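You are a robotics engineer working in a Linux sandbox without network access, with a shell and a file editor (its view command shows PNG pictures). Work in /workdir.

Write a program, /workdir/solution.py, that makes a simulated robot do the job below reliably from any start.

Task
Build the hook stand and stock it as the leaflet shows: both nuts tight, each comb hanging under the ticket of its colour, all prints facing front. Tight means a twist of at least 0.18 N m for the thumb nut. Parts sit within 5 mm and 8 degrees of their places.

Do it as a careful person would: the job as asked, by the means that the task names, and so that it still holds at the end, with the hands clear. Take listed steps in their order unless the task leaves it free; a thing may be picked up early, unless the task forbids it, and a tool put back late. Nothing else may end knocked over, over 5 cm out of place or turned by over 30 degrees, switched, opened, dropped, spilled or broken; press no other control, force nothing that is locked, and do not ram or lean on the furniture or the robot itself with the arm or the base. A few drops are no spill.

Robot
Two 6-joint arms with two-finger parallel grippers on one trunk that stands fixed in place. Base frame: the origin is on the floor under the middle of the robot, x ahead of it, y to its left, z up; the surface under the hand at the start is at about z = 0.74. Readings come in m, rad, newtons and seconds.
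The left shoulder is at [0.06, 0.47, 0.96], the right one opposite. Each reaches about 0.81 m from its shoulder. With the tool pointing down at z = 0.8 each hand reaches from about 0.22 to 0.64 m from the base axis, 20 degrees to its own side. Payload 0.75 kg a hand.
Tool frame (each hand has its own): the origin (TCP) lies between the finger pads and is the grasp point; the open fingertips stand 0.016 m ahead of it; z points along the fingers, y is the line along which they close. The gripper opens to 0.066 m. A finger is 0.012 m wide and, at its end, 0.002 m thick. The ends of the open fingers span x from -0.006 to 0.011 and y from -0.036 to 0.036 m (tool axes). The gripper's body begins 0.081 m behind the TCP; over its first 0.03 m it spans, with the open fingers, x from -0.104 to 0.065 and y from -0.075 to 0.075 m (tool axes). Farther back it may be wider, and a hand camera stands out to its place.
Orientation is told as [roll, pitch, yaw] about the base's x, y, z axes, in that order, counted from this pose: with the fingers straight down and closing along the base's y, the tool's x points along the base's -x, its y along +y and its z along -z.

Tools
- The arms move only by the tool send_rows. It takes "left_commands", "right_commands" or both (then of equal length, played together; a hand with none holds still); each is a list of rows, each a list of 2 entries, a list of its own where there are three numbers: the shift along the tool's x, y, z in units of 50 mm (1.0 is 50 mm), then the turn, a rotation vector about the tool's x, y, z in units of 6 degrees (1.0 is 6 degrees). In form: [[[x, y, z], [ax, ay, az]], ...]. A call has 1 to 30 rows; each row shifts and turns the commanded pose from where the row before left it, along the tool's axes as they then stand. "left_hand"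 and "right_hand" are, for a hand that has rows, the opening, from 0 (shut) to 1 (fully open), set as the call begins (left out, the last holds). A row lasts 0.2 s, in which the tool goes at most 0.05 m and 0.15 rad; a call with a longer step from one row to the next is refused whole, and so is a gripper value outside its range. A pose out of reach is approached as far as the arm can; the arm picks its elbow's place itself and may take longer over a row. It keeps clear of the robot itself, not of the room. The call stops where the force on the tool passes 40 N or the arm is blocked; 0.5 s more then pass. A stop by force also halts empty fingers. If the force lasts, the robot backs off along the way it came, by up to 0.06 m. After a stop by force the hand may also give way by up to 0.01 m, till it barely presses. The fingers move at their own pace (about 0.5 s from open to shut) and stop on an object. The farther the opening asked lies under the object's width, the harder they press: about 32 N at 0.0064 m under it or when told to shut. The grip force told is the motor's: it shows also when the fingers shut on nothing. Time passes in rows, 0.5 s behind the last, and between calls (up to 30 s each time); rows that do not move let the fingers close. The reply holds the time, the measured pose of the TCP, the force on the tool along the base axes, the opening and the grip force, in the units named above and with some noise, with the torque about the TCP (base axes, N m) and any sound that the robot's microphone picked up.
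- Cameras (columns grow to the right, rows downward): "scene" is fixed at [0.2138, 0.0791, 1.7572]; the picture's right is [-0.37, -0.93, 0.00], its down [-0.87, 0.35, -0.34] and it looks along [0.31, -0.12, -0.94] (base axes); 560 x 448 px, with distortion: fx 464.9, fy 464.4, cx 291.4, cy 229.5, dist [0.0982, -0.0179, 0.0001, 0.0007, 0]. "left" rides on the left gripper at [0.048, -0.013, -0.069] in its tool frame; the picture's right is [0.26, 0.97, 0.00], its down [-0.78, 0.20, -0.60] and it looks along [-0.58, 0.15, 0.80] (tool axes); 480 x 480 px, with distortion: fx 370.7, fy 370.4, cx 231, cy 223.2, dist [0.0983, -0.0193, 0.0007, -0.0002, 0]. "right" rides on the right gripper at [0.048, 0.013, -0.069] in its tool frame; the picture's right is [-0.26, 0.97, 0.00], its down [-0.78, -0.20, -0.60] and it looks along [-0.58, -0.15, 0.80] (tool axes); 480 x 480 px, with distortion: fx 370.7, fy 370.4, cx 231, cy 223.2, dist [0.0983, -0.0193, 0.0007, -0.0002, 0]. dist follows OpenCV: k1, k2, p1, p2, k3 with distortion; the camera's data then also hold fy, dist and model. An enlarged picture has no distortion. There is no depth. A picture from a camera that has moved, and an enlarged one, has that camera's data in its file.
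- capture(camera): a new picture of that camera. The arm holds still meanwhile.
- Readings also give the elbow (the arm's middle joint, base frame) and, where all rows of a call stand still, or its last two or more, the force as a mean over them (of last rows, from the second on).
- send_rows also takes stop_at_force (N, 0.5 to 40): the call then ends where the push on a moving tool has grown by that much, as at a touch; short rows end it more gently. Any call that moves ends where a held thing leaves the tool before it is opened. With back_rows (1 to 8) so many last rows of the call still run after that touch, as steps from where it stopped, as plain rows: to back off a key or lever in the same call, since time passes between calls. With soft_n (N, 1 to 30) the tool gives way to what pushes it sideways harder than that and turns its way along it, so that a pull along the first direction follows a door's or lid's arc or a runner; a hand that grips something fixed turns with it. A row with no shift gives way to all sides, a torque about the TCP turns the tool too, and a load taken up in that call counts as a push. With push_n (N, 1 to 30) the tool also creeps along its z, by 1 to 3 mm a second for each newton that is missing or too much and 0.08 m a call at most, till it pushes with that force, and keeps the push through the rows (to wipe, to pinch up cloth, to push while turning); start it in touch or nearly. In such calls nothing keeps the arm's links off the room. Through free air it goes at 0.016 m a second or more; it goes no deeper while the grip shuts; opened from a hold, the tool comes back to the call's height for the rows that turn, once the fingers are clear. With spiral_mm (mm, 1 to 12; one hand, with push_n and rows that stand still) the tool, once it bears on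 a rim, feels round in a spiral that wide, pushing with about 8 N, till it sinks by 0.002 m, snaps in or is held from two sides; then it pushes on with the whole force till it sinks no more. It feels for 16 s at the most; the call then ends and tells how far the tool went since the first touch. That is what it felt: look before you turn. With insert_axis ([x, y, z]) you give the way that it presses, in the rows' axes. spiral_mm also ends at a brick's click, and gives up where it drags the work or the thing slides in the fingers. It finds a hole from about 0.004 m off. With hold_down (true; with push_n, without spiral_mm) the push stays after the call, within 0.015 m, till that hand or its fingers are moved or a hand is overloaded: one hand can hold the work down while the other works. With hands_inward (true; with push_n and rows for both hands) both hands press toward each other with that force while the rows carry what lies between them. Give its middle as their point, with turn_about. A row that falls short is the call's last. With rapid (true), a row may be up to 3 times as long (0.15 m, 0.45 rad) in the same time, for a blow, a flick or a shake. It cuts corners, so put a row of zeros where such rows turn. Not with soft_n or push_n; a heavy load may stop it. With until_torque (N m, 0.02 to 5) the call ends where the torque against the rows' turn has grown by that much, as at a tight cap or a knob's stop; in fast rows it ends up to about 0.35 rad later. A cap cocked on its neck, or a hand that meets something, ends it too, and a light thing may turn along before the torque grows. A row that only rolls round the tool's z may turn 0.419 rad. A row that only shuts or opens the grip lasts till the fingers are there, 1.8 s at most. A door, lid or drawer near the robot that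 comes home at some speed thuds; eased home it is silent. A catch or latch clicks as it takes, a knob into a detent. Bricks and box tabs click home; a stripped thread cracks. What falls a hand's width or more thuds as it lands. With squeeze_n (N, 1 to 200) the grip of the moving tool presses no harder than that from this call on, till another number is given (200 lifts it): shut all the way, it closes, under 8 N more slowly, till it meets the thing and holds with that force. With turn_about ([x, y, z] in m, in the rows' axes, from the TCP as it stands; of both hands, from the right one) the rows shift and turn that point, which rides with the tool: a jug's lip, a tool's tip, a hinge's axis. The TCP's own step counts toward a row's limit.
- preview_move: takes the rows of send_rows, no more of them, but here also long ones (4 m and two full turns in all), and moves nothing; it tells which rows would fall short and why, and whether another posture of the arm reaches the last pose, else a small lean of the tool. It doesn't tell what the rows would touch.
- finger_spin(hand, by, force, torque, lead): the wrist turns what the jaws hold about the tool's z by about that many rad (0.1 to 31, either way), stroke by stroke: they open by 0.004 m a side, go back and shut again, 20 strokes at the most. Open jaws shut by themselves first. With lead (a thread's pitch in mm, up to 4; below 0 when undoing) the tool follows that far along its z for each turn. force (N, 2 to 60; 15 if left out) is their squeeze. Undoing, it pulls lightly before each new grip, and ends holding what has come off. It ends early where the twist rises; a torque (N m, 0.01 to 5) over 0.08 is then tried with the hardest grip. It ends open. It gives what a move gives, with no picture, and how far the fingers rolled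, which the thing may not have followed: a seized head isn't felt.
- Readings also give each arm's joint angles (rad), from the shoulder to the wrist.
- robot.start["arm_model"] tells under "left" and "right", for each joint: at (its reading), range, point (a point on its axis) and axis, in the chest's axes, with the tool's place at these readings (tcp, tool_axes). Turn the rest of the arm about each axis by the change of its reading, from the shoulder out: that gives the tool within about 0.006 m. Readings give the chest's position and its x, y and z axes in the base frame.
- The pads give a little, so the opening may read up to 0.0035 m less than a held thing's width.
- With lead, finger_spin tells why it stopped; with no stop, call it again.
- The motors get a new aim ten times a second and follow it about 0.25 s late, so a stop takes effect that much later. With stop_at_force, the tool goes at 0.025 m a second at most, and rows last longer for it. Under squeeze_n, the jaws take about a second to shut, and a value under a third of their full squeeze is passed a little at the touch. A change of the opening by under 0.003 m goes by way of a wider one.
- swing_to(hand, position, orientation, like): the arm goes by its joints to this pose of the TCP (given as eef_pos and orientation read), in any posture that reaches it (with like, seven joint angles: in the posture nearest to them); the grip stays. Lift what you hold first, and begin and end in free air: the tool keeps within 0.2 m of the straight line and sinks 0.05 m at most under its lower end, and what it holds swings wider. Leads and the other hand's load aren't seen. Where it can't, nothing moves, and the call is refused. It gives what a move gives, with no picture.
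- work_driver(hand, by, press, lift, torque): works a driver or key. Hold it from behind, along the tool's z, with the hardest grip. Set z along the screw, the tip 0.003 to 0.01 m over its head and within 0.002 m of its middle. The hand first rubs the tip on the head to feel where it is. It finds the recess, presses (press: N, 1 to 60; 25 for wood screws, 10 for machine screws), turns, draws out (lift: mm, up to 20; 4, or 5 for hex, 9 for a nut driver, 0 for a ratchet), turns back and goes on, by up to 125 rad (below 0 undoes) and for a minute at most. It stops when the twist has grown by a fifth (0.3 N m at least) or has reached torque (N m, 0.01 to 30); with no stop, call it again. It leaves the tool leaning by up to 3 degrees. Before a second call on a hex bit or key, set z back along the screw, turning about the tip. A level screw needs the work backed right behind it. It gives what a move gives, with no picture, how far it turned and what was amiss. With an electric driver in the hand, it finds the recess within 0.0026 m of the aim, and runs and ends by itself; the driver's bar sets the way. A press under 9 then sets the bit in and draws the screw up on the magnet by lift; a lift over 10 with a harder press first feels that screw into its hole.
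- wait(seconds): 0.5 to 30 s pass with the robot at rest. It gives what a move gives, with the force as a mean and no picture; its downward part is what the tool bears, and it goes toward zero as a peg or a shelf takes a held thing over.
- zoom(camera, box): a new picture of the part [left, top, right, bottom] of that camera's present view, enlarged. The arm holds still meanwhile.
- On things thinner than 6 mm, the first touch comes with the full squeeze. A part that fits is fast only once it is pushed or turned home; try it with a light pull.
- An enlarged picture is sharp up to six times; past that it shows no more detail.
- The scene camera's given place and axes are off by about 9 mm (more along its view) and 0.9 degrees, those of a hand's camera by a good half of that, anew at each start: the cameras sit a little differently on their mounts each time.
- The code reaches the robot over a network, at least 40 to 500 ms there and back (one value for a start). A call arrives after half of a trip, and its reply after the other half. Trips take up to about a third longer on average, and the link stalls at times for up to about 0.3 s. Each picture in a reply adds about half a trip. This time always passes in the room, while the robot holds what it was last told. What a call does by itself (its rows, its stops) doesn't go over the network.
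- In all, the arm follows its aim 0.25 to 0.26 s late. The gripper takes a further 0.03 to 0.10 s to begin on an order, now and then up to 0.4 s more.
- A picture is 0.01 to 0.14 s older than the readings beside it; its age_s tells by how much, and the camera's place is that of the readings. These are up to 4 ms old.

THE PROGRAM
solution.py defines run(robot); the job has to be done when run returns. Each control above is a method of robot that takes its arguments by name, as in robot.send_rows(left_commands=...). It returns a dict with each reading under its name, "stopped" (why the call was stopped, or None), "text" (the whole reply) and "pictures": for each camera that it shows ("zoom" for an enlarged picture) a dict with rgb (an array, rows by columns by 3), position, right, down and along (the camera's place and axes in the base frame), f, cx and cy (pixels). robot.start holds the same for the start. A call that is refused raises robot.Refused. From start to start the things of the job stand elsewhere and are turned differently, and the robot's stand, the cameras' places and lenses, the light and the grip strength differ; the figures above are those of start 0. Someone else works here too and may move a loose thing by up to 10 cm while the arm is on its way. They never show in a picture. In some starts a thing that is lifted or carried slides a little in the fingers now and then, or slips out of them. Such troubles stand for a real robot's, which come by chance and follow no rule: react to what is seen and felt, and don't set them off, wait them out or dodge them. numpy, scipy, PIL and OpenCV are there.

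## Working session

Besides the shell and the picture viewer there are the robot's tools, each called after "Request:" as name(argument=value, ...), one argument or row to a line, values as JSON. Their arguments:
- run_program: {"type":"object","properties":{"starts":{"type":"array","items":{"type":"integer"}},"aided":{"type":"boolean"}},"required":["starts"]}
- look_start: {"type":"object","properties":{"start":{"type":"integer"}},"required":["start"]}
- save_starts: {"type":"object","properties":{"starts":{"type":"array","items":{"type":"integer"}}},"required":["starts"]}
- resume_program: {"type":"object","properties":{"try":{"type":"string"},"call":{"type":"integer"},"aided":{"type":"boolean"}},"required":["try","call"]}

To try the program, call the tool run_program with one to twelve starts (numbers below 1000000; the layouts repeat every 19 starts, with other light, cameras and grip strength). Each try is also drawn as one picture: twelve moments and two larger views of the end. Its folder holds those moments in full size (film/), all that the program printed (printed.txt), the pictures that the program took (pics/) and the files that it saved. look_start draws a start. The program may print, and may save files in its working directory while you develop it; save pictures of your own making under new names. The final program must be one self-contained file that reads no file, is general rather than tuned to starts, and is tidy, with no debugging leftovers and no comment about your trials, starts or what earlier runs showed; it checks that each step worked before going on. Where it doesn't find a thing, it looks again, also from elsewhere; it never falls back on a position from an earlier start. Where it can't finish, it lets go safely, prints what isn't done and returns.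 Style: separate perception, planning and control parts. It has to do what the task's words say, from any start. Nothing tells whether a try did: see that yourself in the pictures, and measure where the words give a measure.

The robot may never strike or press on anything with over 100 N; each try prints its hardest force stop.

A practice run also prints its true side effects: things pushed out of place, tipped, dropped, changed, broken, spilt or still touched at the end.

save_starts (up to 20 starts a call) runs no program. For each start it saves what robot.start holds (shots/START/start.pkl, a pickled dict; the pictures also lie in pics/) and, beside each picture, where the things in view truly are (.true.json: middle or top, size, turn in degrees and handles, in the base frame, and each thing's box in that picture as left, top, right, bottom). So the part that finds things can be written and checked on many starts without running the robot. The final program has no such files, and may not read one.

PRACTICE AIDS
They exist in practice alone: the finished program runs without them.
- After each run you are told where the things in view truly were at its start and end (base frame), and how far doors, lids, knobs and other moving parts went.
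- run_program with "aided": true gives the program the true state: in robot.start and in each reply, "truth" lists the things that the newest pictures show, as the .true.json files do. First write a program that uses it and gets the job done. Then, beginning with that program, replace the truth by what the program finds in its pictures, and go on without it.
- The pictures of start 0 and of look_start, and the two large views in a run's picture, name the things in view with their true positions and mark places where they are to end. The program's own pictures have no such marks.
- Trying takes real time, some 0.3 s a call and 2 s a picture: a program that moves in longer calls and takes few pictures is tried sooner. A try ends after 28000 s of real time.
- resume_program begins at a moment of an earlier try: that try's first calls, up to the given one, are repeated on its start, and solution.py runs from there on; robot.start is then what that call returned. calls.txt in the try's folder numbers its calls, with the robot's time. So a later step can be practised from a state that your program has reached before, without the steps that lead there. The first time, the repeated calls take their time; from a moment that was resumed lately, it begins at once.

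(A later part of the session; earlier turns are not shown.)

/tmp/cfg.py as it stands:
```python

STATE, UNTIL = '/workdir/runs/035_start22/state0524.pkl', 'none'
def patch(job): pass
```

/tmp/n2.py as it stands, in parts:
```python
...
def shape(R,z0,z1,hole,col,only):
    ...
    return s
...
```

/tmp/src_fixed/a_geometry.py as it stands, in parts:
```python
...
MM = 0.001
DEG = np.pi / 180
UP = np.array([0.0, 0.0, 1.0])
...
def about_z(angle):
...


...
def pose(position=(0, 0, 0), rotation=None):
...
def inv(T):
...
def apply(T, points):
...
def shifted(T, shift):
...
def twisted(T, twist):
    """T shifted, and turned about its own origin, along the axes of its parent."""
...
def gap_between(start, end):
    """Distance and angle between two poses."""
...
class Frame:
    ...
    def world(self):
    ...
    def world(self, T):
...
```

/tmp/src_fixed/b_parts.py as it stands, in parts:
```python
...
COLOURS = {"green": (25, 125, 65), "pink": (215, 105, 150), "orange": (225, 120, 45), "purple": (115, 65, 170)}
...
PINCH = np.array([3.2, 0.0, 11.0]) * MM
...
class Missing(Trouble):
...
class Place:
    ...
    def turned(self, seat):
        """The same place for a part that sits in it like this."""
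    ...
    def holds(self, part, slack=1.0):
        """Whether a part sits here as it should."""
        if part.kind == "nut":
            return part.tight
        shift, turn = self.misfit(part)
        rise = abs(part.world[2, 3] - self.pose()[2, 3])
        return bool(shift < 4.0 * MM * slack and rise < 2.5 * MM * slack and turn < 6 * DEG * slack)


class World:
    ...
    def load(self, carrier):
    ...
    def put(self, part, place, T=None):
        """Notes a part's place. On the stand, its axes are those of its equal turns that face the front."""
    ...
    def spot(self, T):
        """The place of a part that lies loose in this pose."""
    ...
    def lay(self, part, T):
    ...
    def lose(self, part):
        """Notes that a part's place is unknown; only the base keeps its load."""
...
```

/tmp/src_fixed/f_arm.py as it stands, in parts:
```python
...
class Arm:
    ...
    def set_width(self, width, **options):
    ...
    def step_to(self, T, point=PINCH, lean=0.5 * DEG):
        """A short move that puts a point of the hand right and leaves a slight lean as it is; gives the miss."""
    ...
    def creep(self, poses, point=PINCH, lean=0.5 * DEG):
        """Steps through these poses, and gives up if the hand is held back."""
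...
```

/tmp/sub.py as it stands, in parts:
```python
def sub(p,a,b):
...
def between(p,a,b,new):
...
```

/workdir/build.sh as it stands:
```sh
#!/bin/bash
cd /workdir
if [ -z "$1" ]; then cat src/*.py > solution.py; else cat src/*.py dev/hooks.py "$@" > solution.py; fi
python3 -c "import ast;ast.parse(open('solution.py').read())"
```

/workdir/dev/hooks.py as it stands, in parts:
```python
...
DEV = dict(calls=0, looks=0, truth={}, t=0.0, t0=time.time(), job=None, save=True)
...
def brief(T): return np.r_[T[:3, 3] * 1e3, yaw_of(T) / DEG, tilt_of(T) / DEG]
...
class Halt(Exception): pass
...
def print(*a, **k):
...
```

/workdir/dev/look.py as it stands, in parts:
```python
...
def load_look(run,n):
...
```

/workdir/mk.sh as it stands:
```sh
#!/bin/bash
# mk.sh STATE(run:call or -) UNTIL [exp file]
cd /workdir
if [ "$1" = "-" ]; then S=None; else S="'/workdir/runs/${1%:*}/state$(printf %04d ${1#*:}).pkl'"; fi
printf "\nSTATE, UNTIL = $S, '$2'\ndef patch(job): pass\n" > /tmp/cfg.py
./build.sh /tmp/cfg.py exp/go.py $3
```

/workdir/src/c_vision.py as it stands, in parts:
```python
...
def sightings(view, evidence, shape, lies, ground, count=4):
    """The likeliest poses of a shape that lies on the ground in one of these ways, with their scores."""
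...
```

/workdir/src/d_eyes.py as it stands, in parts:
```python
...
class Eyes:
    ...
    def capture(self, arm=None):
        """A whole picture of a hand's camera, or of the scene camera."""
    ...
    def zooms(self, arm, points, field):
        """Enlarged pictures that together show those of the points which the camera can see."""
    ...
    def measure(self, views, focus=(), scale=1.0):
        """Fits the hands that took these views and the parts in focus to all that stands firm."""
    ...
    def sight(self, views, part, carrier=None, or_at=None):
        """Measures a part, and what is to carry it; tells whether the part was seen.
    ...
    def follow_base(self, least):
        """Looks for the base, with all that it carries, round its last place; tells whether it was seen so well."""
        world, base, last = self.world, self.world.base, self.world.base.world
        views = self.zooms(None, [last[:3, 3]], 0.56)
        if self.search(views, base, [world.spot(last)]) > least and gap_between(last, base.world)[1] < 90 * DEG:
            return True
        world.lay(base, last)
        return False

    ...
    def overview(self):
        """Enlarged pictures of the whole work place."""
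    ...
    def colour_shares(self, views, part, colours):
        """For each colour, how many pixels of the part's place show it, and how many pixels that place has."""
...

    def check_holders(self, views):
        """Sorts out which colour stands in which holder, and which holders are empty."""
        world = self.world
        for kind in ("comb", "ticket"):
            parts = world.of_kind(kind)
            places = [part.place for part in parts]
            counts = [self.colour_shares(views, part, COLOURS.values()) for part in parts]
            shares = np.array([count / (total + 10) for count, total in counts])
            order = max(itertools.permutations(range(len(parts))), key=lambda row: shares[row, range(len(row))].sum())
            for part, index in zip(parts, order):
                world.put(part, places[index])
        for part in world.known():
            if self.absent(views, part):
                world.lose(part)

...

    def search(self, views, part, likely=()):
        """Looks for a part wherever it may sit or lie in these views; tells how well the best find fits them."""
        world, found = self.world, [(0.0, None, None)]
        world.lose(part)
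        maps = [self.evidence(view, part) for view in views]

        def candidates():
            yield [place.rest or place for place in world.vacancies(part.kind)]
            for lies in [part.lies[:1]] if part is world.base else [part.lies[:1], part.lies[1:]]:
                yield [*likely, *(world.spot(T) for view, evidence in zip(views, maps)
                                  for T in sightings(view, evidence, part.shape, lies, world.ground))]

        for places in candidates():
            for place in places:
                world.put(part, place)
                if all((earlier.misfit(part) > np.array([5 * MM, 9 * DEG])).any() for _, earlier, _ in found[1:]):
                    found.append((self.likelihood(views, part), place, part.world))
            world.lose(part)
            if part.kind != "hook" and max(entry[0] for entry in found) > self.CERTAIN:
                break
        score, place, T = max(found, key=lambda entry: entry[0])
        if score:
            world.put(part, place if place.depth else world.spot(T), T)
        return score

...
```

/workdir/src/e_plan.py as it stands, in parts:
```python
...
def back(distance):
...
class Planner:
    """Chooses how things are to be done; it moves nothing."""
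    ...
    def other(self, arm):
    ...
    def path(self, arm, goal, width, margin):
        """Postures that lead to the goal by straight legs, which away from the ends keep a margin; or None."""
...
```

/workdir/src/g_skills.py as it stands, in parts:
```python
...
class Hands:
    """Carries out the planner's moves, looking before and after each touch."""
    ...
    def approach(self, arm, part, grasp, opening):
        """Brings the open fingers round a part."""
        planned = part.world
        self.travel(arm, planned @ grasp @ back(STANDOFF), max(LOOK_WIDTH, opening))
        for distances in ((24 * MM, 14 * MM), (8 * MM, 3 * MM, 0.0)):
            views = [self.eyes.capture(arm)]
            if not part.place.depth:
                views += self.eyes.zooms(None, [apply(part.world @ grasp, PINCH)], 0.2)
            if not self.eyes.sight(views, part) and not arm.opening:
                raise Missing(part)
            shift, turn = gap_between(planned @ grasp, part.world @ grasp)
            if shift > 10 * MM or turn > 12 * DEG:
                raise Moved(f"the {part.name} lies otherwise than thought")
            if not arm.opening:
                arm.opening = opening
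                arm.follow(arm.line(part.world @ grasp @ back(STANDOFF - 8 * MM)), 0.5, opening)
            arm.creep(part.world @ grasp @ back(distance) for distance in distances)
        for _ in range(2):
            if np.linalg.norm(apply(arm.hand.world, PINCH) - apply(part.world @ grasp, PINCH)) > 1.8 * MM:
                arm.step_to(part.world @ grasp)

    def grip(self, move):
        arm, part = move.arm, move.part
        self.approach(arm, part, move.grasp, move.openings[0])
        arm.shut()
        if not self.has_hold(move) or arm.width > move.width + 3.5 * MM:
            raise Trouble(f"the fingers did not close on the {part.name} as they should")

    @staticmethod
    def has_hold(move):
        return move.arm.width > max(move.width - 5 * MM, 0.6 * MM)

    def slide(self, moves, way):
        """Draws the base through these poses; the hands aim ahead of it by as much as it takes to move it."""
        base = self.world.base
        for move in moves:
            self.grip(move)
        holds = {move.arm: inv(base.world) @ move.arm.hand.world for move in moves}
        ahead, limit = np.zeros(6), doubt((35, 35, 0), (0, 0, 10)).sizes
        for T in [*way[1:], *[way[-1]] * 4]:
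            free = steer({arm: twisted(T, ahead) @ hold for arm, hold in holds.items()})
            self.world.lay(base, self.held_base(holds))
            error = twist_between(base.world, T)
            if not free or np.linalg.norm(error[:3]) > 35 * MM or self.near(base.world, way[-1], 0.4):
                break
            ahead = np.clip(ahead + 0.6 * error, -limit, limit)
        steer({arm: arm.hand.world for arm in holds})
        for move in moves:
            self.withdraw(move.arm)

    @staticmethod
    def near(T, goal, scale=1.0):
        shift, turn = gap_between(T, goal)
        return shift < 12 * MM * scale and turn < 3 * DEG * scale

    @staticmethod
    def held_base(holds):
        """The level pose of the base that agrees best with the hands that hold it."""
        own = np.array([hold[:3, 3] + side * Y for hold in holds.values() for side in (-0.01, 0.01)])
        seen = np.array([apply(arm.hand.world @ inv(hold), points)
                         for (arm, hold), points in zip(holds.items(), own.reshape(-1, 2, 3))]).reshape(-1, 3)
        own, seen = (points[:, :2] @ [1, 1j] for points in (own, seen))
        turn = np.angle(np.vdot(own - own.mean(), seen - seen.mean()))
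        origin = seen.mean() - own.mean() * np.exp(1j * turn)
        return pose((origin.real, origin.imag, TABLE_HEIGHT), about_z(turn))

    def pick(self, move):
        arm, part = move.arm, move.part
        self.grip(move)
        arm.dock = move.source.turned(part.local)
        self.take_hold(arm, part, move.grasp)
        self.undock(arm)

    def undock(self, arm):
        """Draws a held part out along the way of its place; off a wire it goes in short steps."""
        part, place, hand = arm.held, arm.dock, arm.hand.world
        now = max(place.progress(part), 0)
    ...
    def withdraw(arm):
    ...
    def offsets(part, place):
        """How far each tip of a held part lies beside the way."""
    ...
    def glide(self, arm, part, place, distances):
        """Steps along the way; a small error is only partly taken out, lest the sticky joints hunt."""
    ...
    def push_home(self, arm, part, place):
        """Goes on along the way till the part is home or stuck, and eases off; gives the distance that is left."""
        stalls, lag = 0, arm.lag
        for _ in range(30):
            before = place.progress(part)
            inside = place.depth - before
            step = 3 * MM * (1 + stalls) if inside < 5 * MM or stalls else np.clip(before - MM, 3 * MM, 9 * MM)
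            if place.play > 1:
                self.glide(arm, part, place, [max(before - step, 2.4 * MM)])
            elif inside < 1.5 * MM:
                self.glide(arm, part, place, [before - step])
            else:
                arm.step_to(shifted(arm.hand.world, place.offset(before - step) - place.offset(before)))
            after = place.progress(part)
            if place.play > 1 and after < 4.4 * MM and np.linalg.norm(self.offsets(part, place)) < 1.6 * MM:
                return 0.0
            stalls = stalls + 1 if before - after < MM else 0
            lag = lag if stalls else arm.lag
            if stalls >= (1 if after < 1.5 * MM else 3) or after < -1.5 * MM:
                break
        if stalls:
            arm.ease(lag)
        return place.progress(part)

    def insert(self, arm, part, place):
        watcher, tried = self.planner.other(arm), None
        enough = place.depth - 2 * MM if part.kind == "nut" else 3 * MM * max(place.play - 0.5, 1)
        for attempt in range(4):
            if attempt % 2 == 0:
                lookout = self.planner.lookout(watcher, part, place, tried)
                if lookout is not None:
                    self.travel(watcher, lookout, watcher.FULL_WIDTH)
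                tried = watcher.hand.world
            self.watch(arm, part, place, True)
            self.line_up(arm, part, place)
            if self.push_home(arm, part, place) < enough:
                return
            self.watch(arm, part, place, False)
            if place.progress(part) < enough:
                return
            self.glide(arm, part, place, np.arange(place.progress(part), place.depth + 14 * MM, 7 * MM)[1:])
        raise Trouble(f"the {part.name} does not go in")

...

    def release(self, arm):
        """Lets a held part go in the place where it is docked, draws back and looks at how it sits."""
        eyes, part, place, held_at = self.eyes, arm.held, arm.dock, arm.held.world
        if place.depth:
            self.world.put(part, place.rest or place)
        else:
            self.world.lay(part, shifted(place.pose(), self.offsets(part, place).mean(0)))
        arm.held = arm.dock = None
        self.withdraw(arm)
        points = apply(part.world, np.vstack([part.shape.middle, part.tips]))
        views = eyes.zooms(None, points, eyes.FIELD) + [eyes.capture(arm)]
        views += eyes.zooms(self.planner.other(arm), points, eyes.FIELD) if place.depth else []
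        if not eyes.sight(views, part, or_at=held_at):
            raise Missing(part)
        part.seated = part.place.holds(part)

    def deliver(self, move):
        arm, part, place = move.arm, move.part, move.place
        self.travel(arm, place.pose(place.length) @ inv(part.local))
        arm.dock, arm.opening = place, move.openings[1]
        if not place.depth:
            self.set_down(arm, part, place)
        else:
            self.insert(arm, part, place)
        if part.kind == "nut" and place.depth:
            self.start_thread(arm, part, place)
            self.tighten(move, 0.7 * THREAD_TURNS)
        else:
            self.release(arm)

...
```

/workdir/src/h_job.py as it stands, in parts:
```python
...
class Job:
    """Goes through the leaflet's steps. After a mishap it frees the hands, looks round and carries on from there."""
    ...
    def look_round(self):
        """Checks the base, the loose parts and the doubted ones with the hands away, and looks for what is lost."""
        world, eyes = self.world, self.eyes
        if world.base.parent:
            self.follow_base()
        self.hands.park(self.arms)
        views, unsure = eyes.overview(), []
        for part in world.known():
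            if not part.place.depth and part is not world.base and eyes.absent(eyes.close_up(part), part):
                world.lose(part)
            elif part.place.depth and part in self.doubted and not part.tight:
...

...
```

```bash
cd /workdir; cp -r src /tmp/src_0300; cat > /tmp/e1.py <<'E'
import sys; sys.path.insert(0,'dev')
from sub import *
g='src/g_skills.py'
sub(g,'''            if not self.eyes.sight(views, part) and not arm.opening:
                raise Missing(part)
''','''            if not (self.eyes.sight(views, part) or arm.opening or self.eyes.colours_place(views, part)):
                raise Missing(part)
''')
sub(g,'''            if stalls >= (1 if after < 1.5 * MM else 3) or after < -1.5 * MM:
''','''            if stalls >= (1 if after < 1.5 * MM else 2 if part.kind == "nut" else 3) or after < -1.5 * MM:
''')
sub(g,'''    def insert(self, arm, part, place):
''','''    def probe(self, arm, nut, place):
        """A nut has hardly any lead-in, so it is tried with light touches farther and farther round the stud."""
        for k in range(1, 8):
            aside = place.turned(shifted(place.seat, about_z(2.4 * k) @ X * 0.75 * MM * k ** 0.5))
            self.glide(arm, nut, aside, place.depth + np.array([5, 3.5, 2.5]) * MM)
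            if self.push_home(arm, nut, aside) < place.depth - 2 * MM:
                return True
        return False

    def insert(self, arm, part, place):
''')
sub(g,'''            if self.push_home(arm, part, place) < enough:
                return
''','''            if self.push_home(arm, part, place) < enough or (part.kind == "nut" and self.probe(arm, part, place)):
                return
''')
between(g,'''    def release(self, arm):''','''    def deliver(self, move):''','''    @staticmethod
    def righting(arm, sign, hand, beyond):
        """Poses in which the front finger pushes a sign that leans in its slot upright, and so far beyond.

        The hand leans over more as it goes, so that its body comes no nearer to the combs.
        """
        slot = sign.place.pose()
        tip = PINCH + np.array([0, -np.sign(hand[:3, 1] @ slot[:3, 0]) * arm.opening / 2, 5 * MM])
        goal = apply(slot, np.array([beyond - 2 * MM, apply(inv(slot) @ hand, tip)[1], 28 * MM]))
        twist = np.concatenate([goal - apply(hand, tip), -10 * DEG * slot[:3, 1]])
        return [twisted(hand @ pose(tip), twist * share) @ pose(-tip) for share in (0.3, 0.6, 0.85, 1.0)]

    def release(self, arm):
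        """Lets a held part go in the place where it is docked; one that went in aslant is nudged till it drops."""
        part, place, held_at, hand, opening = arm.held, arm.dock, arm.held.world, arm.hand.world, arm.opening
        if place.depth:
            self.world.put(part, place.rest or place)
        else:
            self.world.lay(part, shifted(place.pose(), self.offsets(part, place).mean(0)))
        arm.held = arm.dock = None
        for attempt in range(3 if place.rest else 1):
            if place.rest:
                arm.opening = opening
                arm.set_width(opening)
                way = self.righting(arm, part, hand, (2 + 3 * attempt) * MM)
                arm.creep([way[0] @ back(distance * MM) for distance in (30, 18, 8) if attempt] + way)
            self.withdraw(arm)
            if self.check(arm, part, held_at):
                break

    def check(self, arm, part, held_at):
        """Looks at a part that was just let go, and tells whether it sits well."""
        eyes, points = self.eyes, apply(part.world, np.vstack([part.shape.middle, part.tips]))
        views = eyes.zooms(None, points, eyes.FIELD) + [eyes.capture(arm)]
        views += eyes.zooms(self.planner.other(arm), points, eyes.FIELD) if part.place.depth else []
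        if not eyes.sight(views, part, or_at=held_at):
            raise Missing(part)
        part.seated = part.place.holds(part)
        return part.seated

''')
sub('src/b_parts.py','''        return bool(shift < 4.0 * MM * slack and rise < 2.5 * MM * slack and turn < 6 * DEG * slack)''',
'''        lean = 7.5 * DEG if part.kind in ("ticket", "sign") else 6 * DEG
        return bool(shift < 4.0 * MM * slack and rise < 2.5 * MM * slack and turn < lean * slack)''')
d='src/d_eyes.py'
sub(d,'''        if self.search(views, base, [world.spot(last)]) > least and gap_between(last, base.world)[1] < 90 * DEG:
''','''        if self.search(views, base, last) > least:
''')
sub(d,'''    def search(self, views, part, likely=()):
        """Looks for a part wherever it may sit or lie in these views; tells how well the best find fits them."""
''','''    def search(self, views, part, like=None):
        """Looks for a part wherever it may sit or lie in these views, or only turned like a given pose.

        Tells how well the best find fits them.
        """
''')
sub(d,'''                yield [*likely, *(world.spot(T) for view, evidence in zip(views, maps)
                                  for T in sightings(view, evidence, part.shape, lies, world.ground))]
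''','''                poses = [T for view, evidence in zip(views, maps)
                         for T in sightings(view, evidence, part.shape, lies, world.ground)]
                poses = poses if like is None else [T for T in [like, *poses] if gap_between(like, T)[1] < 90 * DEG]
                yield [world.spot(T) for T in poses]
''')
sub(d,'''    def check_holders(self, views):''','''    def colours_place(self, views, part):
        """Whether a part's colour fills its place in a holder, though shade may hide its edges."""
        (count,), total = self.colour_shares(views, part, [part.shape.colour])
        return bool(part.place.depth and part.colour) and count > 0.5 * total > 10

    def check_holders(self, views):''')
sub('src/h_job.py','''        views, unsure = eyes.overview(), []
''','''        if world.base in self.doubted and not world.load(world.base):
            world.lose(world.base)
        views, unsure = eyes.overview(), []
''')
E
python3 /tmp/e1.py; cat dev/sub.py; grep -n "def twisted" -A8 src/a_geometry.py; grep -n "def shifted" -A4 src/a_geometry.py; grep -n "def twist_between" -A5 src/a_geometry.py; grep -n "\.search(" src/*.py; grep -n "Missing('the purple" -B4 runs/035_start2[28]/log.txt | cut -c1-250
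```

```text
def sub(p,a,b):
    p='/workdir/'+p; s=open(p).read(); assert s.count(a)==1,(p,a,s.count(a)); open(p,'w').write(s.replace(a,b))
def between(p,a,b,new):
    p='/workdir/'+p; s=open(p).read(); assert s.count(a)==1,(p,a,s.count(a)); i=s.index(a); j=s.index(b,i) if b else len(s); open(p,'w').write(s[:i]+new+s[j:])
84:def twisted(T, twist):
85-    """T shifted, and turned about its own origin, along the axes of its parent."""
86-    return pose(T[:3, 3] + twist[:3], rot(twist[3:]) @ T[:3, :3])
87-
88-
89-def twist_between(start, end):
90-    return np.concatenate([end[:3, 3] - start[:3, 3], rotvec(end[:3, :3] @ start[:3, :3].T)])
91-
92-
80:def shifted(T, shift):
81-    return pose(T[:3, 3] + shift, T[:3, :3])
82-
83-
84-def twisted(T, twist):
89:def twist_between(start, end):
90-    return np.concatenate([end[:3, 3] - start[:3, 3], rotvec(end[:3, :3] @ start[:3, :3].T)])
91-
92-
93-def gap_between(start, end):
94-    """Distance and angle between two poses."""
src/c_vision.py:327:        for change in self.search(tries):
src/d_eyes.py:135:        if self.search(views, base, last) > least:
src/d_eyes.py:293:        return self.search(views, part)
src/h_job.py:116:                if eyes.search([view], part) > eyes.SURE:
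runs/035_start22/log.txt-1168-[1090 1720s 1714r] CARRY purple comb right cost 0.41 width 2 open [20.3 20.3] from [ 568.5 -451.5  746.    -0.5    1.5] to [ 376.3 -202.5  798.8   -1.4    0.6] depth 38 z [  0.3  -0.  -10. ] [ -0.1  -0.  -10. ] xz 0.0 st
runs/035_start22/log.txt-1169-[1090 1720s 1714r]   path right 2 0.02 0.2s
runs/035_start22/log.txt-1170-[1093 1730s 1719r]  look144 x1.0 366_right:0.68/424 | purple comb:0.25/74 | right hand [-0.1 -0.8  0.1 -0.1  0.1  0. ]; base [ 0.6 -0.1 -0.  -0.   0.  -0.1] 0.4s
runs/035_start22/log.txt-1171-[1093 1730s 1720r]  look145 x3.5 366_right:0.68/401 | purple comb:0.29/51 | right hand [-0.1  0.1 -0.1  0.  -0.  -0.1]; base [ 0.4 -0.1 -0.  -0.   0.  -0. ] 0.3s
runs/035_start22/log.txt:1172:[1093 1730s 1720r] TROUBLE Missing('the purple comb is not where it should be') ['carry:2575', 'pick:2375', 'grip:2330', 'approach:2315']
--
runs/035_start28/log.txt-979-[884 1483s 1502r] CARRY purple comb right cost 0.41 width 2 open [20.3 20.3] from [ 473.4 -273.9  746.     0.1    1.5] to [369.  -65.9 800.8  -0.2   0.4] depth 38 z [  0.3   0.  -10. ] [ -0.  -0. -10.] xz -0.0 strain 0.00
runs/035_start28/log.txt-980-[884 1483s 1502r]   path right 2 0.02 0.1s
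runs/035_start28/log.txt-981-[887 1492s 1507r]  look106 x1.0 266_right:0.66/635 | purple comb:0.37/55 | right hand [ 0.   1.5  1.  -0.1  0.  -0. ]; base [ 0.1  0.9  0.  -0.1 -0.  -0. ] 0.7s
runs/035_start28/log.txt-982-[887 1492s 1508r]  look107 x3.5 266_right:0.64/619 | purple comb:0.35/42 | right hand [-0.   0.1  0.1 -0.   0.  -0. ]; base [ 0.1  0.2  0.  -0.1 -0.  -0. ] 0.8s
runs/035_start28/log.txt:983:[887 1492s 1508r] TROUBLE Missing('the purple comb is not where it should be') ['carry:2575', 'pick:2375', 'grip:2330', 'approach:2315']
```

```bash
cd /workdir; cat > /tmp/v2.py <<'E'
import sys; sys.path.insert(0,'/workdir/dev')
from look import *
for r,n in (('035_start22',144),('035_start28',106)):
    job,views,focus,scale=load_look(r,n)
    job.eyes.measure(views,focus,scale)
    print(job.eyes.colour_shares(views,focus[0],COLOURS.values()), job.eyes.colours_place(views,focus[0]))
job,views,part,_=load_look('035_start22',199)
print(part.name, job.eyes.search(views,part,part.world), brief(part.world))
E
./mk.sh - none; python3 /tmp/v2.py 2>&1 | cut -c1-200
cat > exp/sg.py <<'E'

def patch(job):
    job.world.STEPS = ["base", "sign"]
    Job.inspect = lambda self: setattr(self, "inspected", True)
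    DEV.update(most=4, row=3, stop=time.time() + 900)
E
./mk.sh - none exp/sg.py
```

```text
[0 0s 0r]  look1 x1.0 366_right:0.68/424 | purple comb:0.25/74 | right hand [-0.05 -0.83  0.09 -0.1   0.12  0.03]; base [ 0.55 -0.12 -0.02 -0.01  0.   -0.06] 0.3s
(array([  0,   0,   0, 277]), 285) True
[0 0s 1r]  look2 x1.0 266_right:0.66/635 | purple comb:0.37/55 | right hand [ 0.02  1.48  1.05 -0.12  0.05 -0.04]; base [ 0.09  0.9   0.05 -0.08 -0.03 -0.04] 0.5s
(array([  0,   0,   0, 291]), 298) True
[0 0s 2r]  search3 base 0.87 [386.11 -99.98 739.72  -0.97   0.2 ] 1.2s
base 0.8680099947788611 [386.11 -99.98 739.72  -0.97   0.2 ]
```

Request:
run_program(
  starts=[54,104,109,34],
  aided=true,
)

```text
start 54: the program ran to its end; ended at 127 s after 63 calls; force stops 1, the hardest at 43 N; side effects: hooks hook is still touched; picture: runs/040_start54/film.png
truly, at the start (base frame, m): hook stand base middle [0.591, -0.103, 0.762], turned -92.0 degrees; upright middle [0.605, 0.145, 0.829], turned -90.0 degrees; upright middle [0.605, 0.205, 0.829], turned -90.0 degrees; dotted back panel middle [0.47, 0.28, 0.812], turned 0.0 degrees; hook bar middle [0.425, -0.1, 0.751], turned -92.0 degrees; display hook middle [0.384, -0.333, 0.779], turned -90.0 degrees; green comb middle [0.597, -0.435, 0.801], turned -90.0 degrees; green ticket middle [0.415, 0.14, 0.766], turned -90.0 degrees; display hook middle [0.384, -0.385, 0.779], turned -90.0 degrees; pink comb middle [0.517, -0.355, 0.801], turned -90.0 degrees; pink ticket middle [0.495, 0.14, 0.766], turned -90.0 degrees; display hook middle [0.405, -0.442, 0.774], turned 77.0 degrees; orange comb middle [0.597, -0.355, 0.801], turned -90.0 degrees; orange ticket middle [0.415, 0.21, 0.766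], turned -90.0 degrees; display hook middle [0.384, -0.489, 0.779], turned -90.0 degrees; purple comb middle [0.517, -0.435, 0.801], turned -90.0 degrees
truly, at the end (base frame, m): hook stand base middle [0.591, -0.103, 0.762], turned -92.0 degrees; upright middle [0.605, 0.145, 0.829], turned -90.0 degrees; upright middle [0.605, 0.205, 0.829], turned -90.0 degrees; dotted back panel middle [0.47, 0.28, 0.812], turned 0.0 degrees; hook bar middle [0.425, -0.1, 0.751], turned -92.0 degrees; display hook middle [0.384, -0.333, 0.779], turned -90.0 degrees; green comb middle [0.597, -0.435, 0.801], turned -90.0 degrees; green ticket middle [0.415, 0.14, 0.766], turned -90.0 degrees; display hook middle [0.384, -0.385, 0.779], turned -90.0 degrees; pink comb middle [0.517, -0.355, 0.801], turned -90.0 degrees; pink ticket middle [0.495, 0.14, 0.766], turned -90.0 degrees; display hook middle [0.405, -0.447, 0.774], turned 63.0 degrees; orange comb middle [0.597, -0.355, 0.801], turned -90.0 degrees; orange ticket middle [0.415, 0.21, 0.766], turned -90.0 degrees; display hook middle [0.384, -0.489, 0.779], turned -90.0 degrees; purple comb middle [0.517, -0.435, 0.801], turned -90.0 degrees
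[44 93s 100r] TROUBLE Trouble('the right arm was stopped: stopped in row 6 (right hand): the force on the tool passed its limit at 43 N (the readings are from after the stop); the commanded pose is now the measured one') ['pick:2409', 'undock:2419', 'follow:2243', 'send:2194']
[45 95s 101r] TROUBLE Trouble('the right arm was stopped: stopped in row 7 (right hand): the held thing left the tool; the commanded pose is now the measured one') ['disengage:2653', 'undock:2419', 'follow:2243', 'send:2194']
[63 126s 142r] TROUBLE Moved('the hook lies otherwise than thought') ['carry:2639', 'pick:2406', 'grip:2361', 'approach:2350']
halted at sign call 63
real 142 cpu 51

start 104: the program ran to its end; ended at 67 s after 34 calls; force stops 0; side effects: none; picture: runs/040_start104/film.png
truly, at the start (base frame, m): hook stand base middle [0.474, 0.057, 0.762], turned -87.0 degrees; upright middle [0.555, 0.295, 0.829], turned -90.0 degrees; upright middle [0.555, 0.355, 0.829], turned -90.0 degrees; dotted back panel middle [0.42, 0.43, 0.812], turned 0.0 degrees; hook bar middle [0.338, 0.027, 0.751], turned -92.0 degrees; display hook middle [0.334, -0.183, 0.779], turned -90.0 degrees; green comb middle [0.547, -0.285, 0.801], turned -90.0 degrees; green ticket middle [0.365, 0.29, 0.766], turned -90.0 degrees; display hook middle [0.334, -0.235, 0.779], turned -90.0 degrees; pink comb middle [0.467, -0.205, 0.801], turned -90.0 degrees; pink ticket middle [0.445, 0.29, 0.766], turned -90.0 degrees; display hook middle [0.334, -0.287, 0.779], turned -90.0 degrees; orange comb middle [0.547, -0.205, 0.801], turned -90.0 degrees; orange ticket middle [0.365, 0.36, 0.766], turned -90.0 degrees; display hook middle [0.334, -0.339, 0.779], turned -90.0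 degrees; purple comb middle [0.467, -0.285, 0.801], turned -90.0 degrees
truly, at the end (base frame, m): hook stand base middle [0.474, 0.057, 0.762], turned -87.0 degrees; upright middle [0.555, 0.295, 0.829], turned -90.0 degrees; upright middle [0.555, 0.355, 0.829], turned -90.0 degrees; dotted back panel middle [0.42, 0.43, 0.812], turned 0.0 degrees; hook bar middle [0.338, 0.027, 0.751], turned -92.0 degrees; display hook middle [0.334, -0.183, 0.779], turned -90.0 degrees; green comb middle [0.547, -0.285, 0.801], turned -90.0 degrees; green ticket middle [0.365, 0.29, 0.766], turned -90.0 degrees; display hook middle [0.334, -0.235, 0.779], turned -90.0 degrees; pink comb middle [0.467, -0.205, 0.801], turned -90.0 degrees; pink ticket middle [0.445, 0.29, 0.766], turned -90.0 degrees; display hook middle [0.334, -0.287, 0.779], turned -90.0 degrees; orange comb middle [0.547, -0.205, 0.801], turned -90.0 degrees; orange ticket middle [0.365, 0.36, 0.766], turned -90.0 degrees; display hook middle [0.334, -0.339, 0.779], turned -90.0 degrees; purple comb middle [0.467, -0.285, 0.801], turned -90.0 degrees
FAILED ValueError("'bar' is not in list") ['stepping:3166', 'advance:2854', 'move_base:2790', 'clearing:1727', 'stow:1709']
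real 80 cpu 23

start 109: the program ran to its end; ended at 76 s after 34 calls; force stops 0; side effects: none; picture: runs/040_start109/film.png
truly, at the start (base frame, m): hook stand base middle [0.518, 0.08, 0.762], turned 88.0 degrees; upright middle [0.605, 0.345, 0.829], turned -90.0 degrees; upright middle [0.605, 0.405, 0.829], turned -90.0 degrees; dotted back panel middle [0.47, 0.48, 0.812], turned 0.0 degrees; hook bar middle [0.292, 0.094, 0.751], turned 90.0 degrees; display hook middle [0.384, -0.133, 0.779], turned -90.0 degrees; green comb middle [0.597, -0.235, 0.801], turned -90.0 degrees; green ticket middle [0.415, 0.34, 0.766], turned -90.0 degrees; display hook middle [0.384, -0.185, 0.779], turned -90.0 degrees; pink comb middle [0.517, -0.155, 0.801], turned -90.0 degrees; pink ticket middle [0.495, 0.34, 0.766], turned -90.0 degrees; display hook middle [0.384, -0.237, 0.779], turned -90.0 degrees; orange comb middle [0.597, -0.155, 0.801], turned -90.0 degrees; orange ticket middle [0.415, 0.41, 0.766], turned -90.0 degrees; display hook middle [0.384, -0.289, 0.779], turned -90.0 degrees; purple comb middle [0.517, -0.235, 0.801], turned -90.0 degrees
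truly, at the end (base frame, m): hook stand base middle [0.518, 0.08, 0.762], turned 88.0 degrees; upright middle [0.605, 0.345, 0.829], turned -90.0 degrees; upright middle [0.605, 0.405, 0.829], turned -90.0 degrees; dotted back panel middle [0.47, 0.48, 0.812], turned 0.0 degrees; hook bar middle [0.292, 0.094, 0.751], turned 90.0 degrees; display hook middle [0.384, -0.133, 0.779], turned -90.0 degrees; green comb middle [0.597, -0.235, 0.801], turned -90.0 degrees; green ticket middle [0.415, 0.34, 0.766], turned -90.0 degrees; display hook middle [0.384, -0.185, 0.779], turned -90.0 degrees; pink comb middle [0.517, -0.155, 0.801], turned -90.0 degrees; pink ticket middle [0.495, 0.34, 0.766], turned -90.0 degrees; display hook middle [0.384, -0.237, 0.779], turned -90.0 degrees; orange comb middle [0.597, -0.155, 0.801], turned -90.0 degrees; orange ticket middle [0.415, 0.41, 0.766], turned -90.0 degrees; display hook middle [0.384, -0.289, 0.779], turned -90.0 degrees; purple comb middle [0.517, -0.235, 0.801], turned -90.0 degrees
FAILED ValueError("'bar' is not in list") ['stepping:3166', 'advance:2854', 'move_base:2790', 'clearing:1727', 'stow:1709']
real 85 cpu 21

start 34: the program ran to its end; ended at 245 s after 187 calls; force stops 0; side effects: none; picture: runs/040_start34/film.png
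truly, at the start (base frame, m): hook stand base middle [0.594, -0.056, 0.762], turned -85.0 degrees; upright middle [0.655, 0.195, 0.829], turned -90.0 degrees; upright middle [0.655, 0.255, 0.829], turned -90.0 degrees; dotted back panel middle [0.52, 0.33, 0.812], turned 0.0 degrees; hook bar middle [0.458, -0.063, 0.751], turned -91.0 degrees; display hook middle [0.434, -0.283, 0.779], turned -90.0 degrees; green comb middle [0.647, -0.385, 0.801], turned -90.0 degrees; green ticket middle [0.465, 0.19, 0.766], turned -90.0 degrees; display hook middle [0.434, -0.335, 0.779], turned -90.0 degrees; pink comb middle [0.567, -0.305, 0.801], turned -90.0 degrees; pink ticket middle [0.545, 0.19, 0.766], turned -90.0 degrees; display hook middle [0.434, -0.387, 0.779], turned -90.0 degrees; orange comb middle [0.647, -0.305, 0.801], turned -90.0 degrees; orange ticket middle [0.465, 0.26, 0.766], turned -90.0 degrees; display hook middle [0.421, -0.518, 0.754], turned 75.0 degrees; purple comb middle [0.567, -0.385, 0.801], turned -90.0 degrees
truly, at the end (base frame, m): hook stand base middle [0.594, -0.056, 0.762], turned -85.0 degrees; upright middle [0.655, 0.195, 0.829], turned -90.0 degrees; upright middle [0.655, 0.255, 0.829], turned -90.0 degrees; dotted back panel middle [0.52, 0.33, 0.812], turned 0.0 degrees; hook bar middle [0.458, -0.063, 0.751], turned -91.0 degrees; display hook middle [0.434, -0.283, 0.779], turned -90.0 degrees; green comb middle [0.647, -0.385, 0.801], turned -90.0 degrees; green ticket middle [0.465, 0.19, 0.766], turned -90.0 degrees; display hook middle [0.434, -0.335, 0.779], turned -90.0 degrees; pink comb middle [0.567, -0.305, 0.801], turned -90.0 degrees; pink ticket middle [0.545, 0.19, 0.766], turned -90.0 degrees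; display hook middle [0.434, -0.387, 0.779], turned -90.0 degrees; orange comb middle [0.647, -0.305, 0.801], turned -90.0 degrees; orange ticket middle [0.465, 0.26, 0.766], turned -90.0 degrees; display hook middle [0.434, -0.441, 0.779], turned -90.0 degrees; purple comb middle [0.567, -0.385, 0.801], turned -90.0 degrees
[77 126s 136r] TROUBLE Trouble('the fingers did not close on the hook as they should') ['carry:2801', 'carry:2639', 'pick:2406', 'grip:2364']
FAILED ValueError("'bar' is not in list") ['stepping:3166', 'advance:2854', 'move_base:2790', 'clearing:1727', 'stow:1709']
real 267 cpu 62
```

```bash
cd /workdir; grep -v "path" runs/040_start54/log.txt | tail -42 | cut -c1-260; ls runs/040_start54/pics | head -60 | tr '\n' ' '
```

```text
[19 45s 65r]  look9 x1.0 012_left:0.79/554 |  | left hand [-0.2  1.5  0.5 -0.2 -0.3 -0.1]; base [-0.6 -0.2 -0.  -0.   0.   0.1] 0.3s
[21 56s 71r] CHECKPOINT 21 
[29 73s 84r]  look10 x1.0 013_right:0.78/785 |  | right hand [  4.9 -13.1  -0.3   1.2   2.3  -2.5]; base [-1.3  0.4 -0.   0.   0.  -0.2] 0.6s
[29 73s 85r]  look11 x1.0 014_right:0.76/733 |  | right hand [-0.3  4.1  0.3  0.6  0.7  0.2]; base [ 2.6 -0.2 -0.1  0.1 -0.  -0.2] 0.6s
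[29 73s 85r]  look12 x1.0 015_right:0.78/605 |  | right hand [ 0.4  0.6 -1.4  0.3  0.  -0.1]; base [-1.1 -0.3  0.  -0.  -0.   0.3] 0.3s
[29 73s 85r]  look13 x1.0 016_right:0.76/862 |  | right hand [-0.5 -0.2 -0.8  0.2  0.1 -0.2]; base [ 0.8  0.3 -0.1 -0.1 -0.  -0.1] 0.4s
[30 78s 87r] CHECKPOINT 30 
[30 78s 88r]  route hook 1.69 0.8s
[30 78s 88r] CARRY hook right cost 1.69 width 27 open [36.8 44.8] from [ 378.2 -443.9  764.3  166.9   25. ] to [ 428.5 -446.2  786.1    0.1    0. ] depth 27 z [ 3.1 -4.3 -8.5] [-0.   3.4 -9.4] xz 0.3 strain 0.00 0.00
[33 82s 92r]  look14 x1.0 017_right:0.65/901 018_zoom:0.67/437 | hook:0.68/216 | right hand [-0.2  0.9  0.1 -0.  -0.1 -0.2]; hook [-0.1  1.5  0.9 -0.2  0.5 -0.7]; base [-0.6 -1.   0.  -0.  -0.1 -0.1] 0.6s
[35 85s 93r]    step err [-1.8 -0.9 -0.8] 0.4d lag [-1.   5.4 -3.4 -3.3  1.8  2.7] F [-1.2  0.7  3.7] 
[36 86s 94r]    step err [1.4 1.1 0.7] 0.2d lag [-1.8  5.9 -2.6 -0.8  2.3 -0.6] F [-6.8 -2.6  5.2] 
[38 86s 96r]  look15 x1.0 019_right:0.52/561 020_zoom:0.67/349 | hook:0.74/215 | right hand [-0.3  0.5  0.8 -0.   0.2 -0. ]; hook [ 0.   0.5  0.2  0.2 -0.3  0.5] 0.6s
[39 88s 97r]    step err [0.3 0.5 0.1] 0.1d lag [-2.7  5.2 -1.5 -1.7  0.9 -0.4] F [1.4 1.7 3.5] 
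[40 88s 97r]    step err [-0.6 -1.   0.1] 0.5d lag [-2.1  5.4 -1.5 -3.1  0.   3.8] F [-3.7 -0.3  5.5] 
[41 90s 98r]    step err [1.9 0.6 0. ] 0.3d lag [-1.4  5.3 -1.  -0.   1.8  1. ] F [-6.1 -2.1  5.7] 
[42 90s 98r]    step err [-0.1 -0.2 -0.6] 0.1d lag [-0.9  4.9 -0.9 -0.4  2.3  0.5] F [ 6.6  3.1 -5.7] 
[43 91s 99r]   width 0.0 -> 26.2 force 31.3
[44 93s 100r]   truth display hook [ 396. -440.  778.] 82.0 22 moved 10
[44 93s 100r] STOPPED send_rows stopped in row 6 (right hand): the force on the tool passed its limit at 43 N (the readings are from after the stop); the commanded pose is now the measured one
[44 93s 100r] TROUBLE Trouble('the right arm was stopped: stopped in row 6 (right hand): the force on the tool passed its limit at 43 N (the readings are from after the stop); the commanded pose is now the measured one') ['pick:2409', 'undock:2419', 'follow:22
Mishap: the right arm was stopped: stopped in row 6 (right hand): the force on the tool passed its limit at 43 N (the readings are from after the stop); the commanded pose is now the measured one.
[45 95s 101r]   truth display hook [ 404. -447.  774.] 63.0 25 moved 11
[45 95s 101r] STOPPED send_rows stopped in row 7 (right hand): the held thing left the tool; the commanded pose is now the measured one
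[45 95s 101r] TROUBLE Trouble('the right arm was stopped: stopped in row 7 (right hand): the held thing left the tool; the commanded pose is now the measured one') ['disengage:2653', 'undock:2419', 'follow:2243', 'send:2194']
Mishap: the right arm was stopped: stopped in row 7 (right hand): the held thing left the tool; the commanded pose is now the measured one.
[46 95s 103r]  search16 base 0.87 [ 598.7 -111.9  740.    -2.3    0.1] 0.8s
[53 99s 112r]  search17 base 0.84 [ 598.8 -112.3  739.9   -2.3    0.1] 3.5s
[55 99s 124r]  search18 hook 0.77 [ 381.1 -450.   759.8  153.7   24.9] 9.1s
[55 99s 124r] CHECKPOINT 55 
[55 99s 129r]  route hook 4.68 4.7s
[55 99s 129r] CARRY hook right cost 4.68 width 28 open [37.6 45.6] from [ 381.1 -450.   759.8  153.7   24.9] to [ 428.5 -446.2  786.1    0.1    0. ] depth 27 z [  0.7  -0.4 -10. ] [ 3.4  0.  -9.4] xz 0.1 strain 0.34 0.97
[58 123s 137r]  look19 x1.0 030_right:0.45/353 031_zoom:0.65/560 | hook:0.40/278 | right hand [-0.5  1.1  1.  -0.1  0.1  0. ]; hook [-0.   0.7  0.4 -0.3 -0.   0. ] 0.4s
[58 123s 138r]  look20 x3.5 030_right:0.45/352 031_zoom:0.65/560 | hook:0.40/278 | right hand [-0.   0.2  0.1 -0.1 -0.   0. ]; hook [-0.   0.8  0.4 -0.3 -0.   0. ] 0.3s
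[60 126s 139r]    step err [1.9 0.4 1.9] 0.4d lag [  3.3  -4.5   0.2 -13.3  -0.2  14.9] F [1.6 1.2 4. ] 
[61 126s 139r]    step err [1.7 0.4 2.2] 0.8d lag [  2.4  -1.8   0.8 -11.2  -0.2  11. ] F [-0.6  1.2 12.5] 
[63 126s 141r]  look21 x1.0 032_right:0.53/377 033_zoom:0.60/525 | hook:0.42/339 | right hand [-0.2 -0.1 -0.1  0.2  0.1 -0. ]; hook [0.8 7.9 3.1 2.5 0.4 1.7] 0.3s
[63 126s 142r]  look22 x3.5 032_right:0.65/399 033_zoom:0.63/526 | hook:0.67/361 | right hand [ 0.1  0.6 -0.3 -0.   0.2 -0. ]; hook [-0.2  9.8  5.1 -0.   0.6 -0.5] 0.3s
[63 126s 142r] TROUBLE Moved('the hook lies otherwise than thought') ['carry:2639', 'pick:2406', 'grip:2361', 'approach:2350']
Mishap: the hook lies otherwise than thought.
halted at sign call 63
real 142 cpu 51
000_left.json 000_left.png 000_right.json 000_right.png 000_scene.json 000_scene.png 004_scene.json 004_scene.png 005_zoom.json 005_zoom.png 006_zoom.json 006_zoom.png 007_zoom.json 007_zoom.png 008_zoom.json 008_zoom.png 010_zoom.json 010_zoom.png 011_zoom.json 011_zoom.png 012_zoom.json 012_zoom.png 013_zoom.json 013_zoom.png 016_left.json 016_left.png 018_left.json 018_left.png 021_left.json 021_left.png 023_left.json 023_left.png 029_right.json 029_right.png 031_right.json 031_right.png 034_right.json 034_right.png 036_right.json 036_right.png 040_right.json 040_right.png 041_zoom.json 041_zoom.png 046_right.json 046_right.png 047_zoom.json 047_zoom.png 057_zoom.json 057_zoom.png 059_zoom.json 059_zoom.png 060_zoom.json 060_zoom.png 061_zoom.json 061_zoom.png 062_zoom.json 062_zoom.png 063_zoom.json 063_zoom.png 
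```

View /workdir/runs/040_start54/film.png

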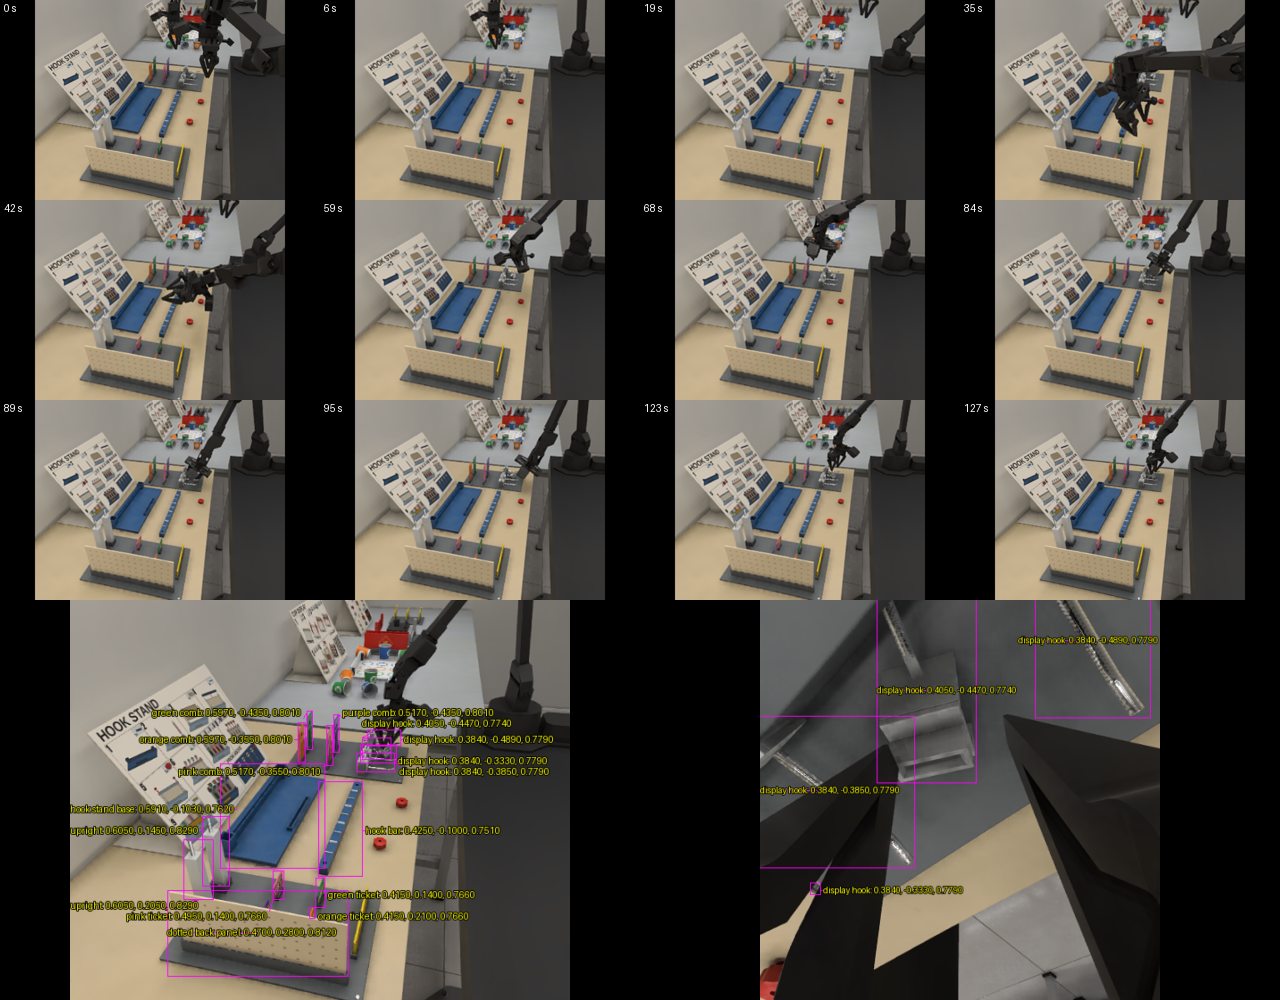

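```bash
cd /workdir; rm -f pics/a.png; ls runs/040_start54/pics/*.png | tail -22 | xargs -n1 basename | tr '\n' ' '; python3 dev/sheet.py 3 480 runs/040_start54/pics/040_right.png runs/040_start54/pics/041_zoom.png runs/040_start54/pics/046_right.png runs/040_start54/pics/036_right.png runs/040_start54/pics/029_right.png runs/040_start54/pics/034_right.png
```

```text
023_left.png 029_right.png 031_right.png 034_right.png 036_right.png 040_right.png 041_zoom.png 046_right.png 047_zoom.png 057_zoom.png 059_zoom.png 060_zoom.png 061_zoom.png 062_zoom.png 063_zoom.png 065_zoom.png 066_zoom.png 067_zoom.png 070_right.png 071_zoom.png 075_right.png 076_zoom.png 
```

View /workdir/pics/a.png

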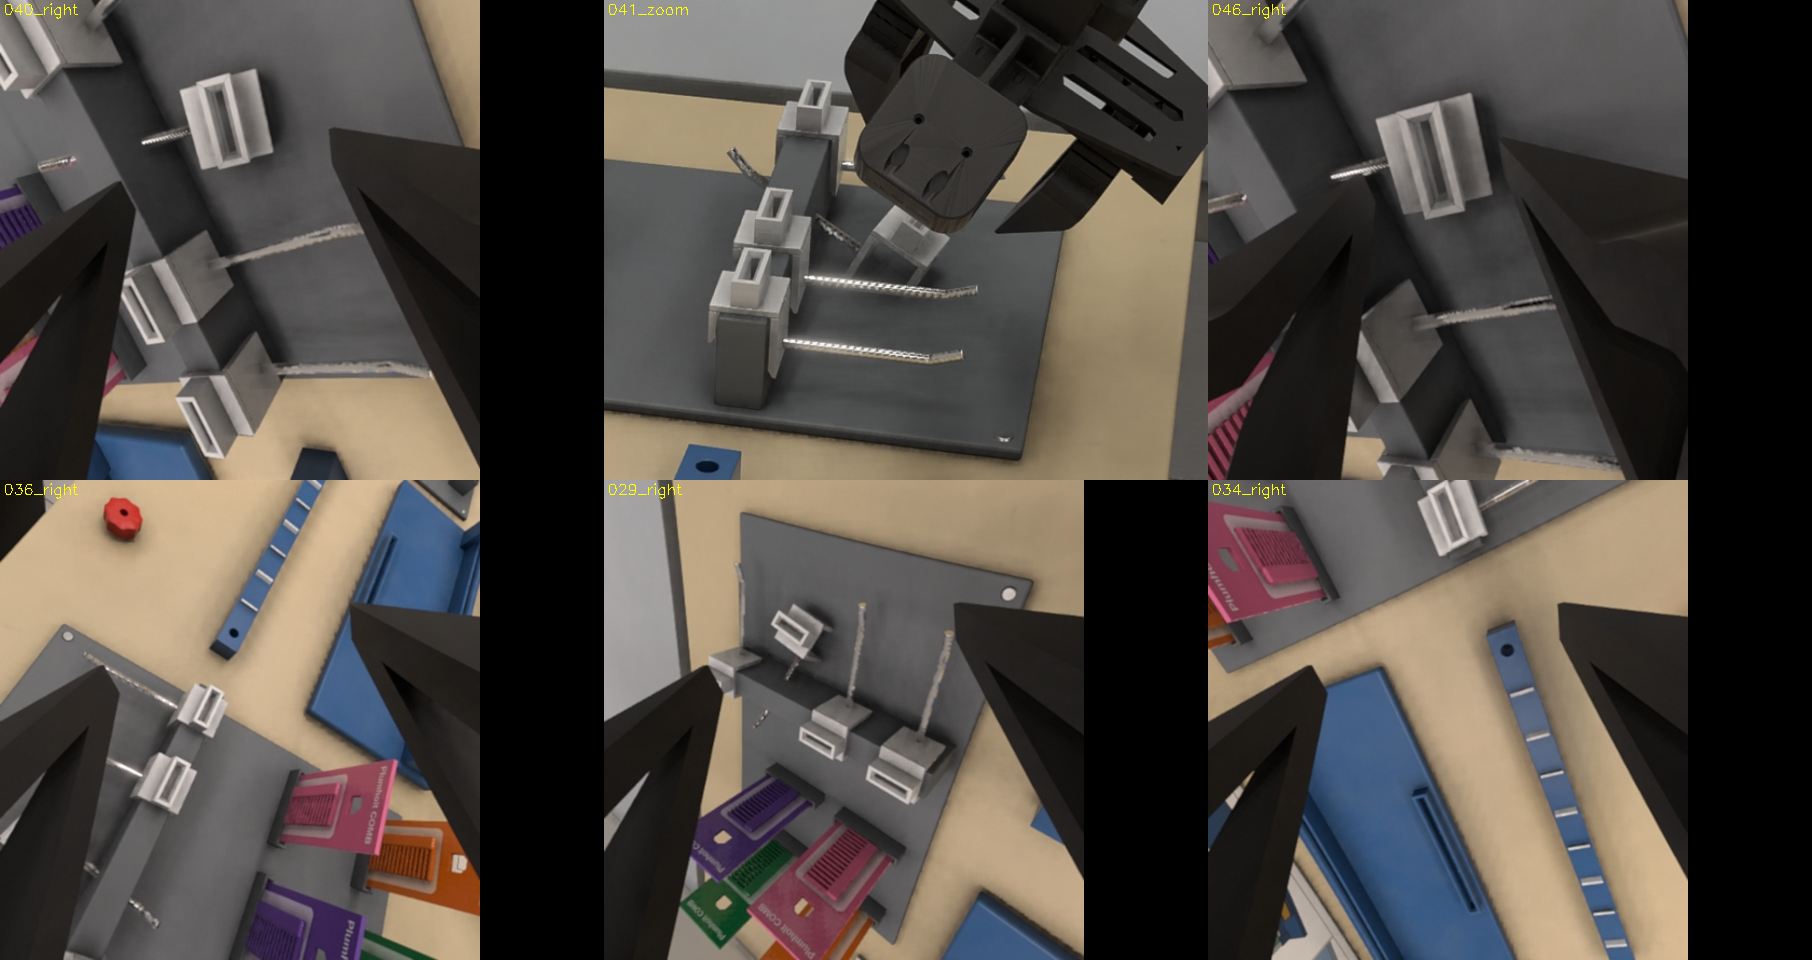

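```bash
cd /workdir; cat > exp/lift.py <<'E'

def patch(job):
    Planner.source = lambda self, part, obstacles: part.place.turned(part.local)
    def undock(self, arm):
        hand = arm.hand.world
        for k in range(1, 14):
            arm.step_to(shifted(hand, UP * 4 * MM * k))
            self.eyes.capture(arm) if k % 3 == 0 else 0
        raise Halt()
    Hands.undock = undock
    DEV.update(most=1, row=1)
E
./mk.sh 040_start54:30 none exp/lift.py
```

```text
(no output)
```

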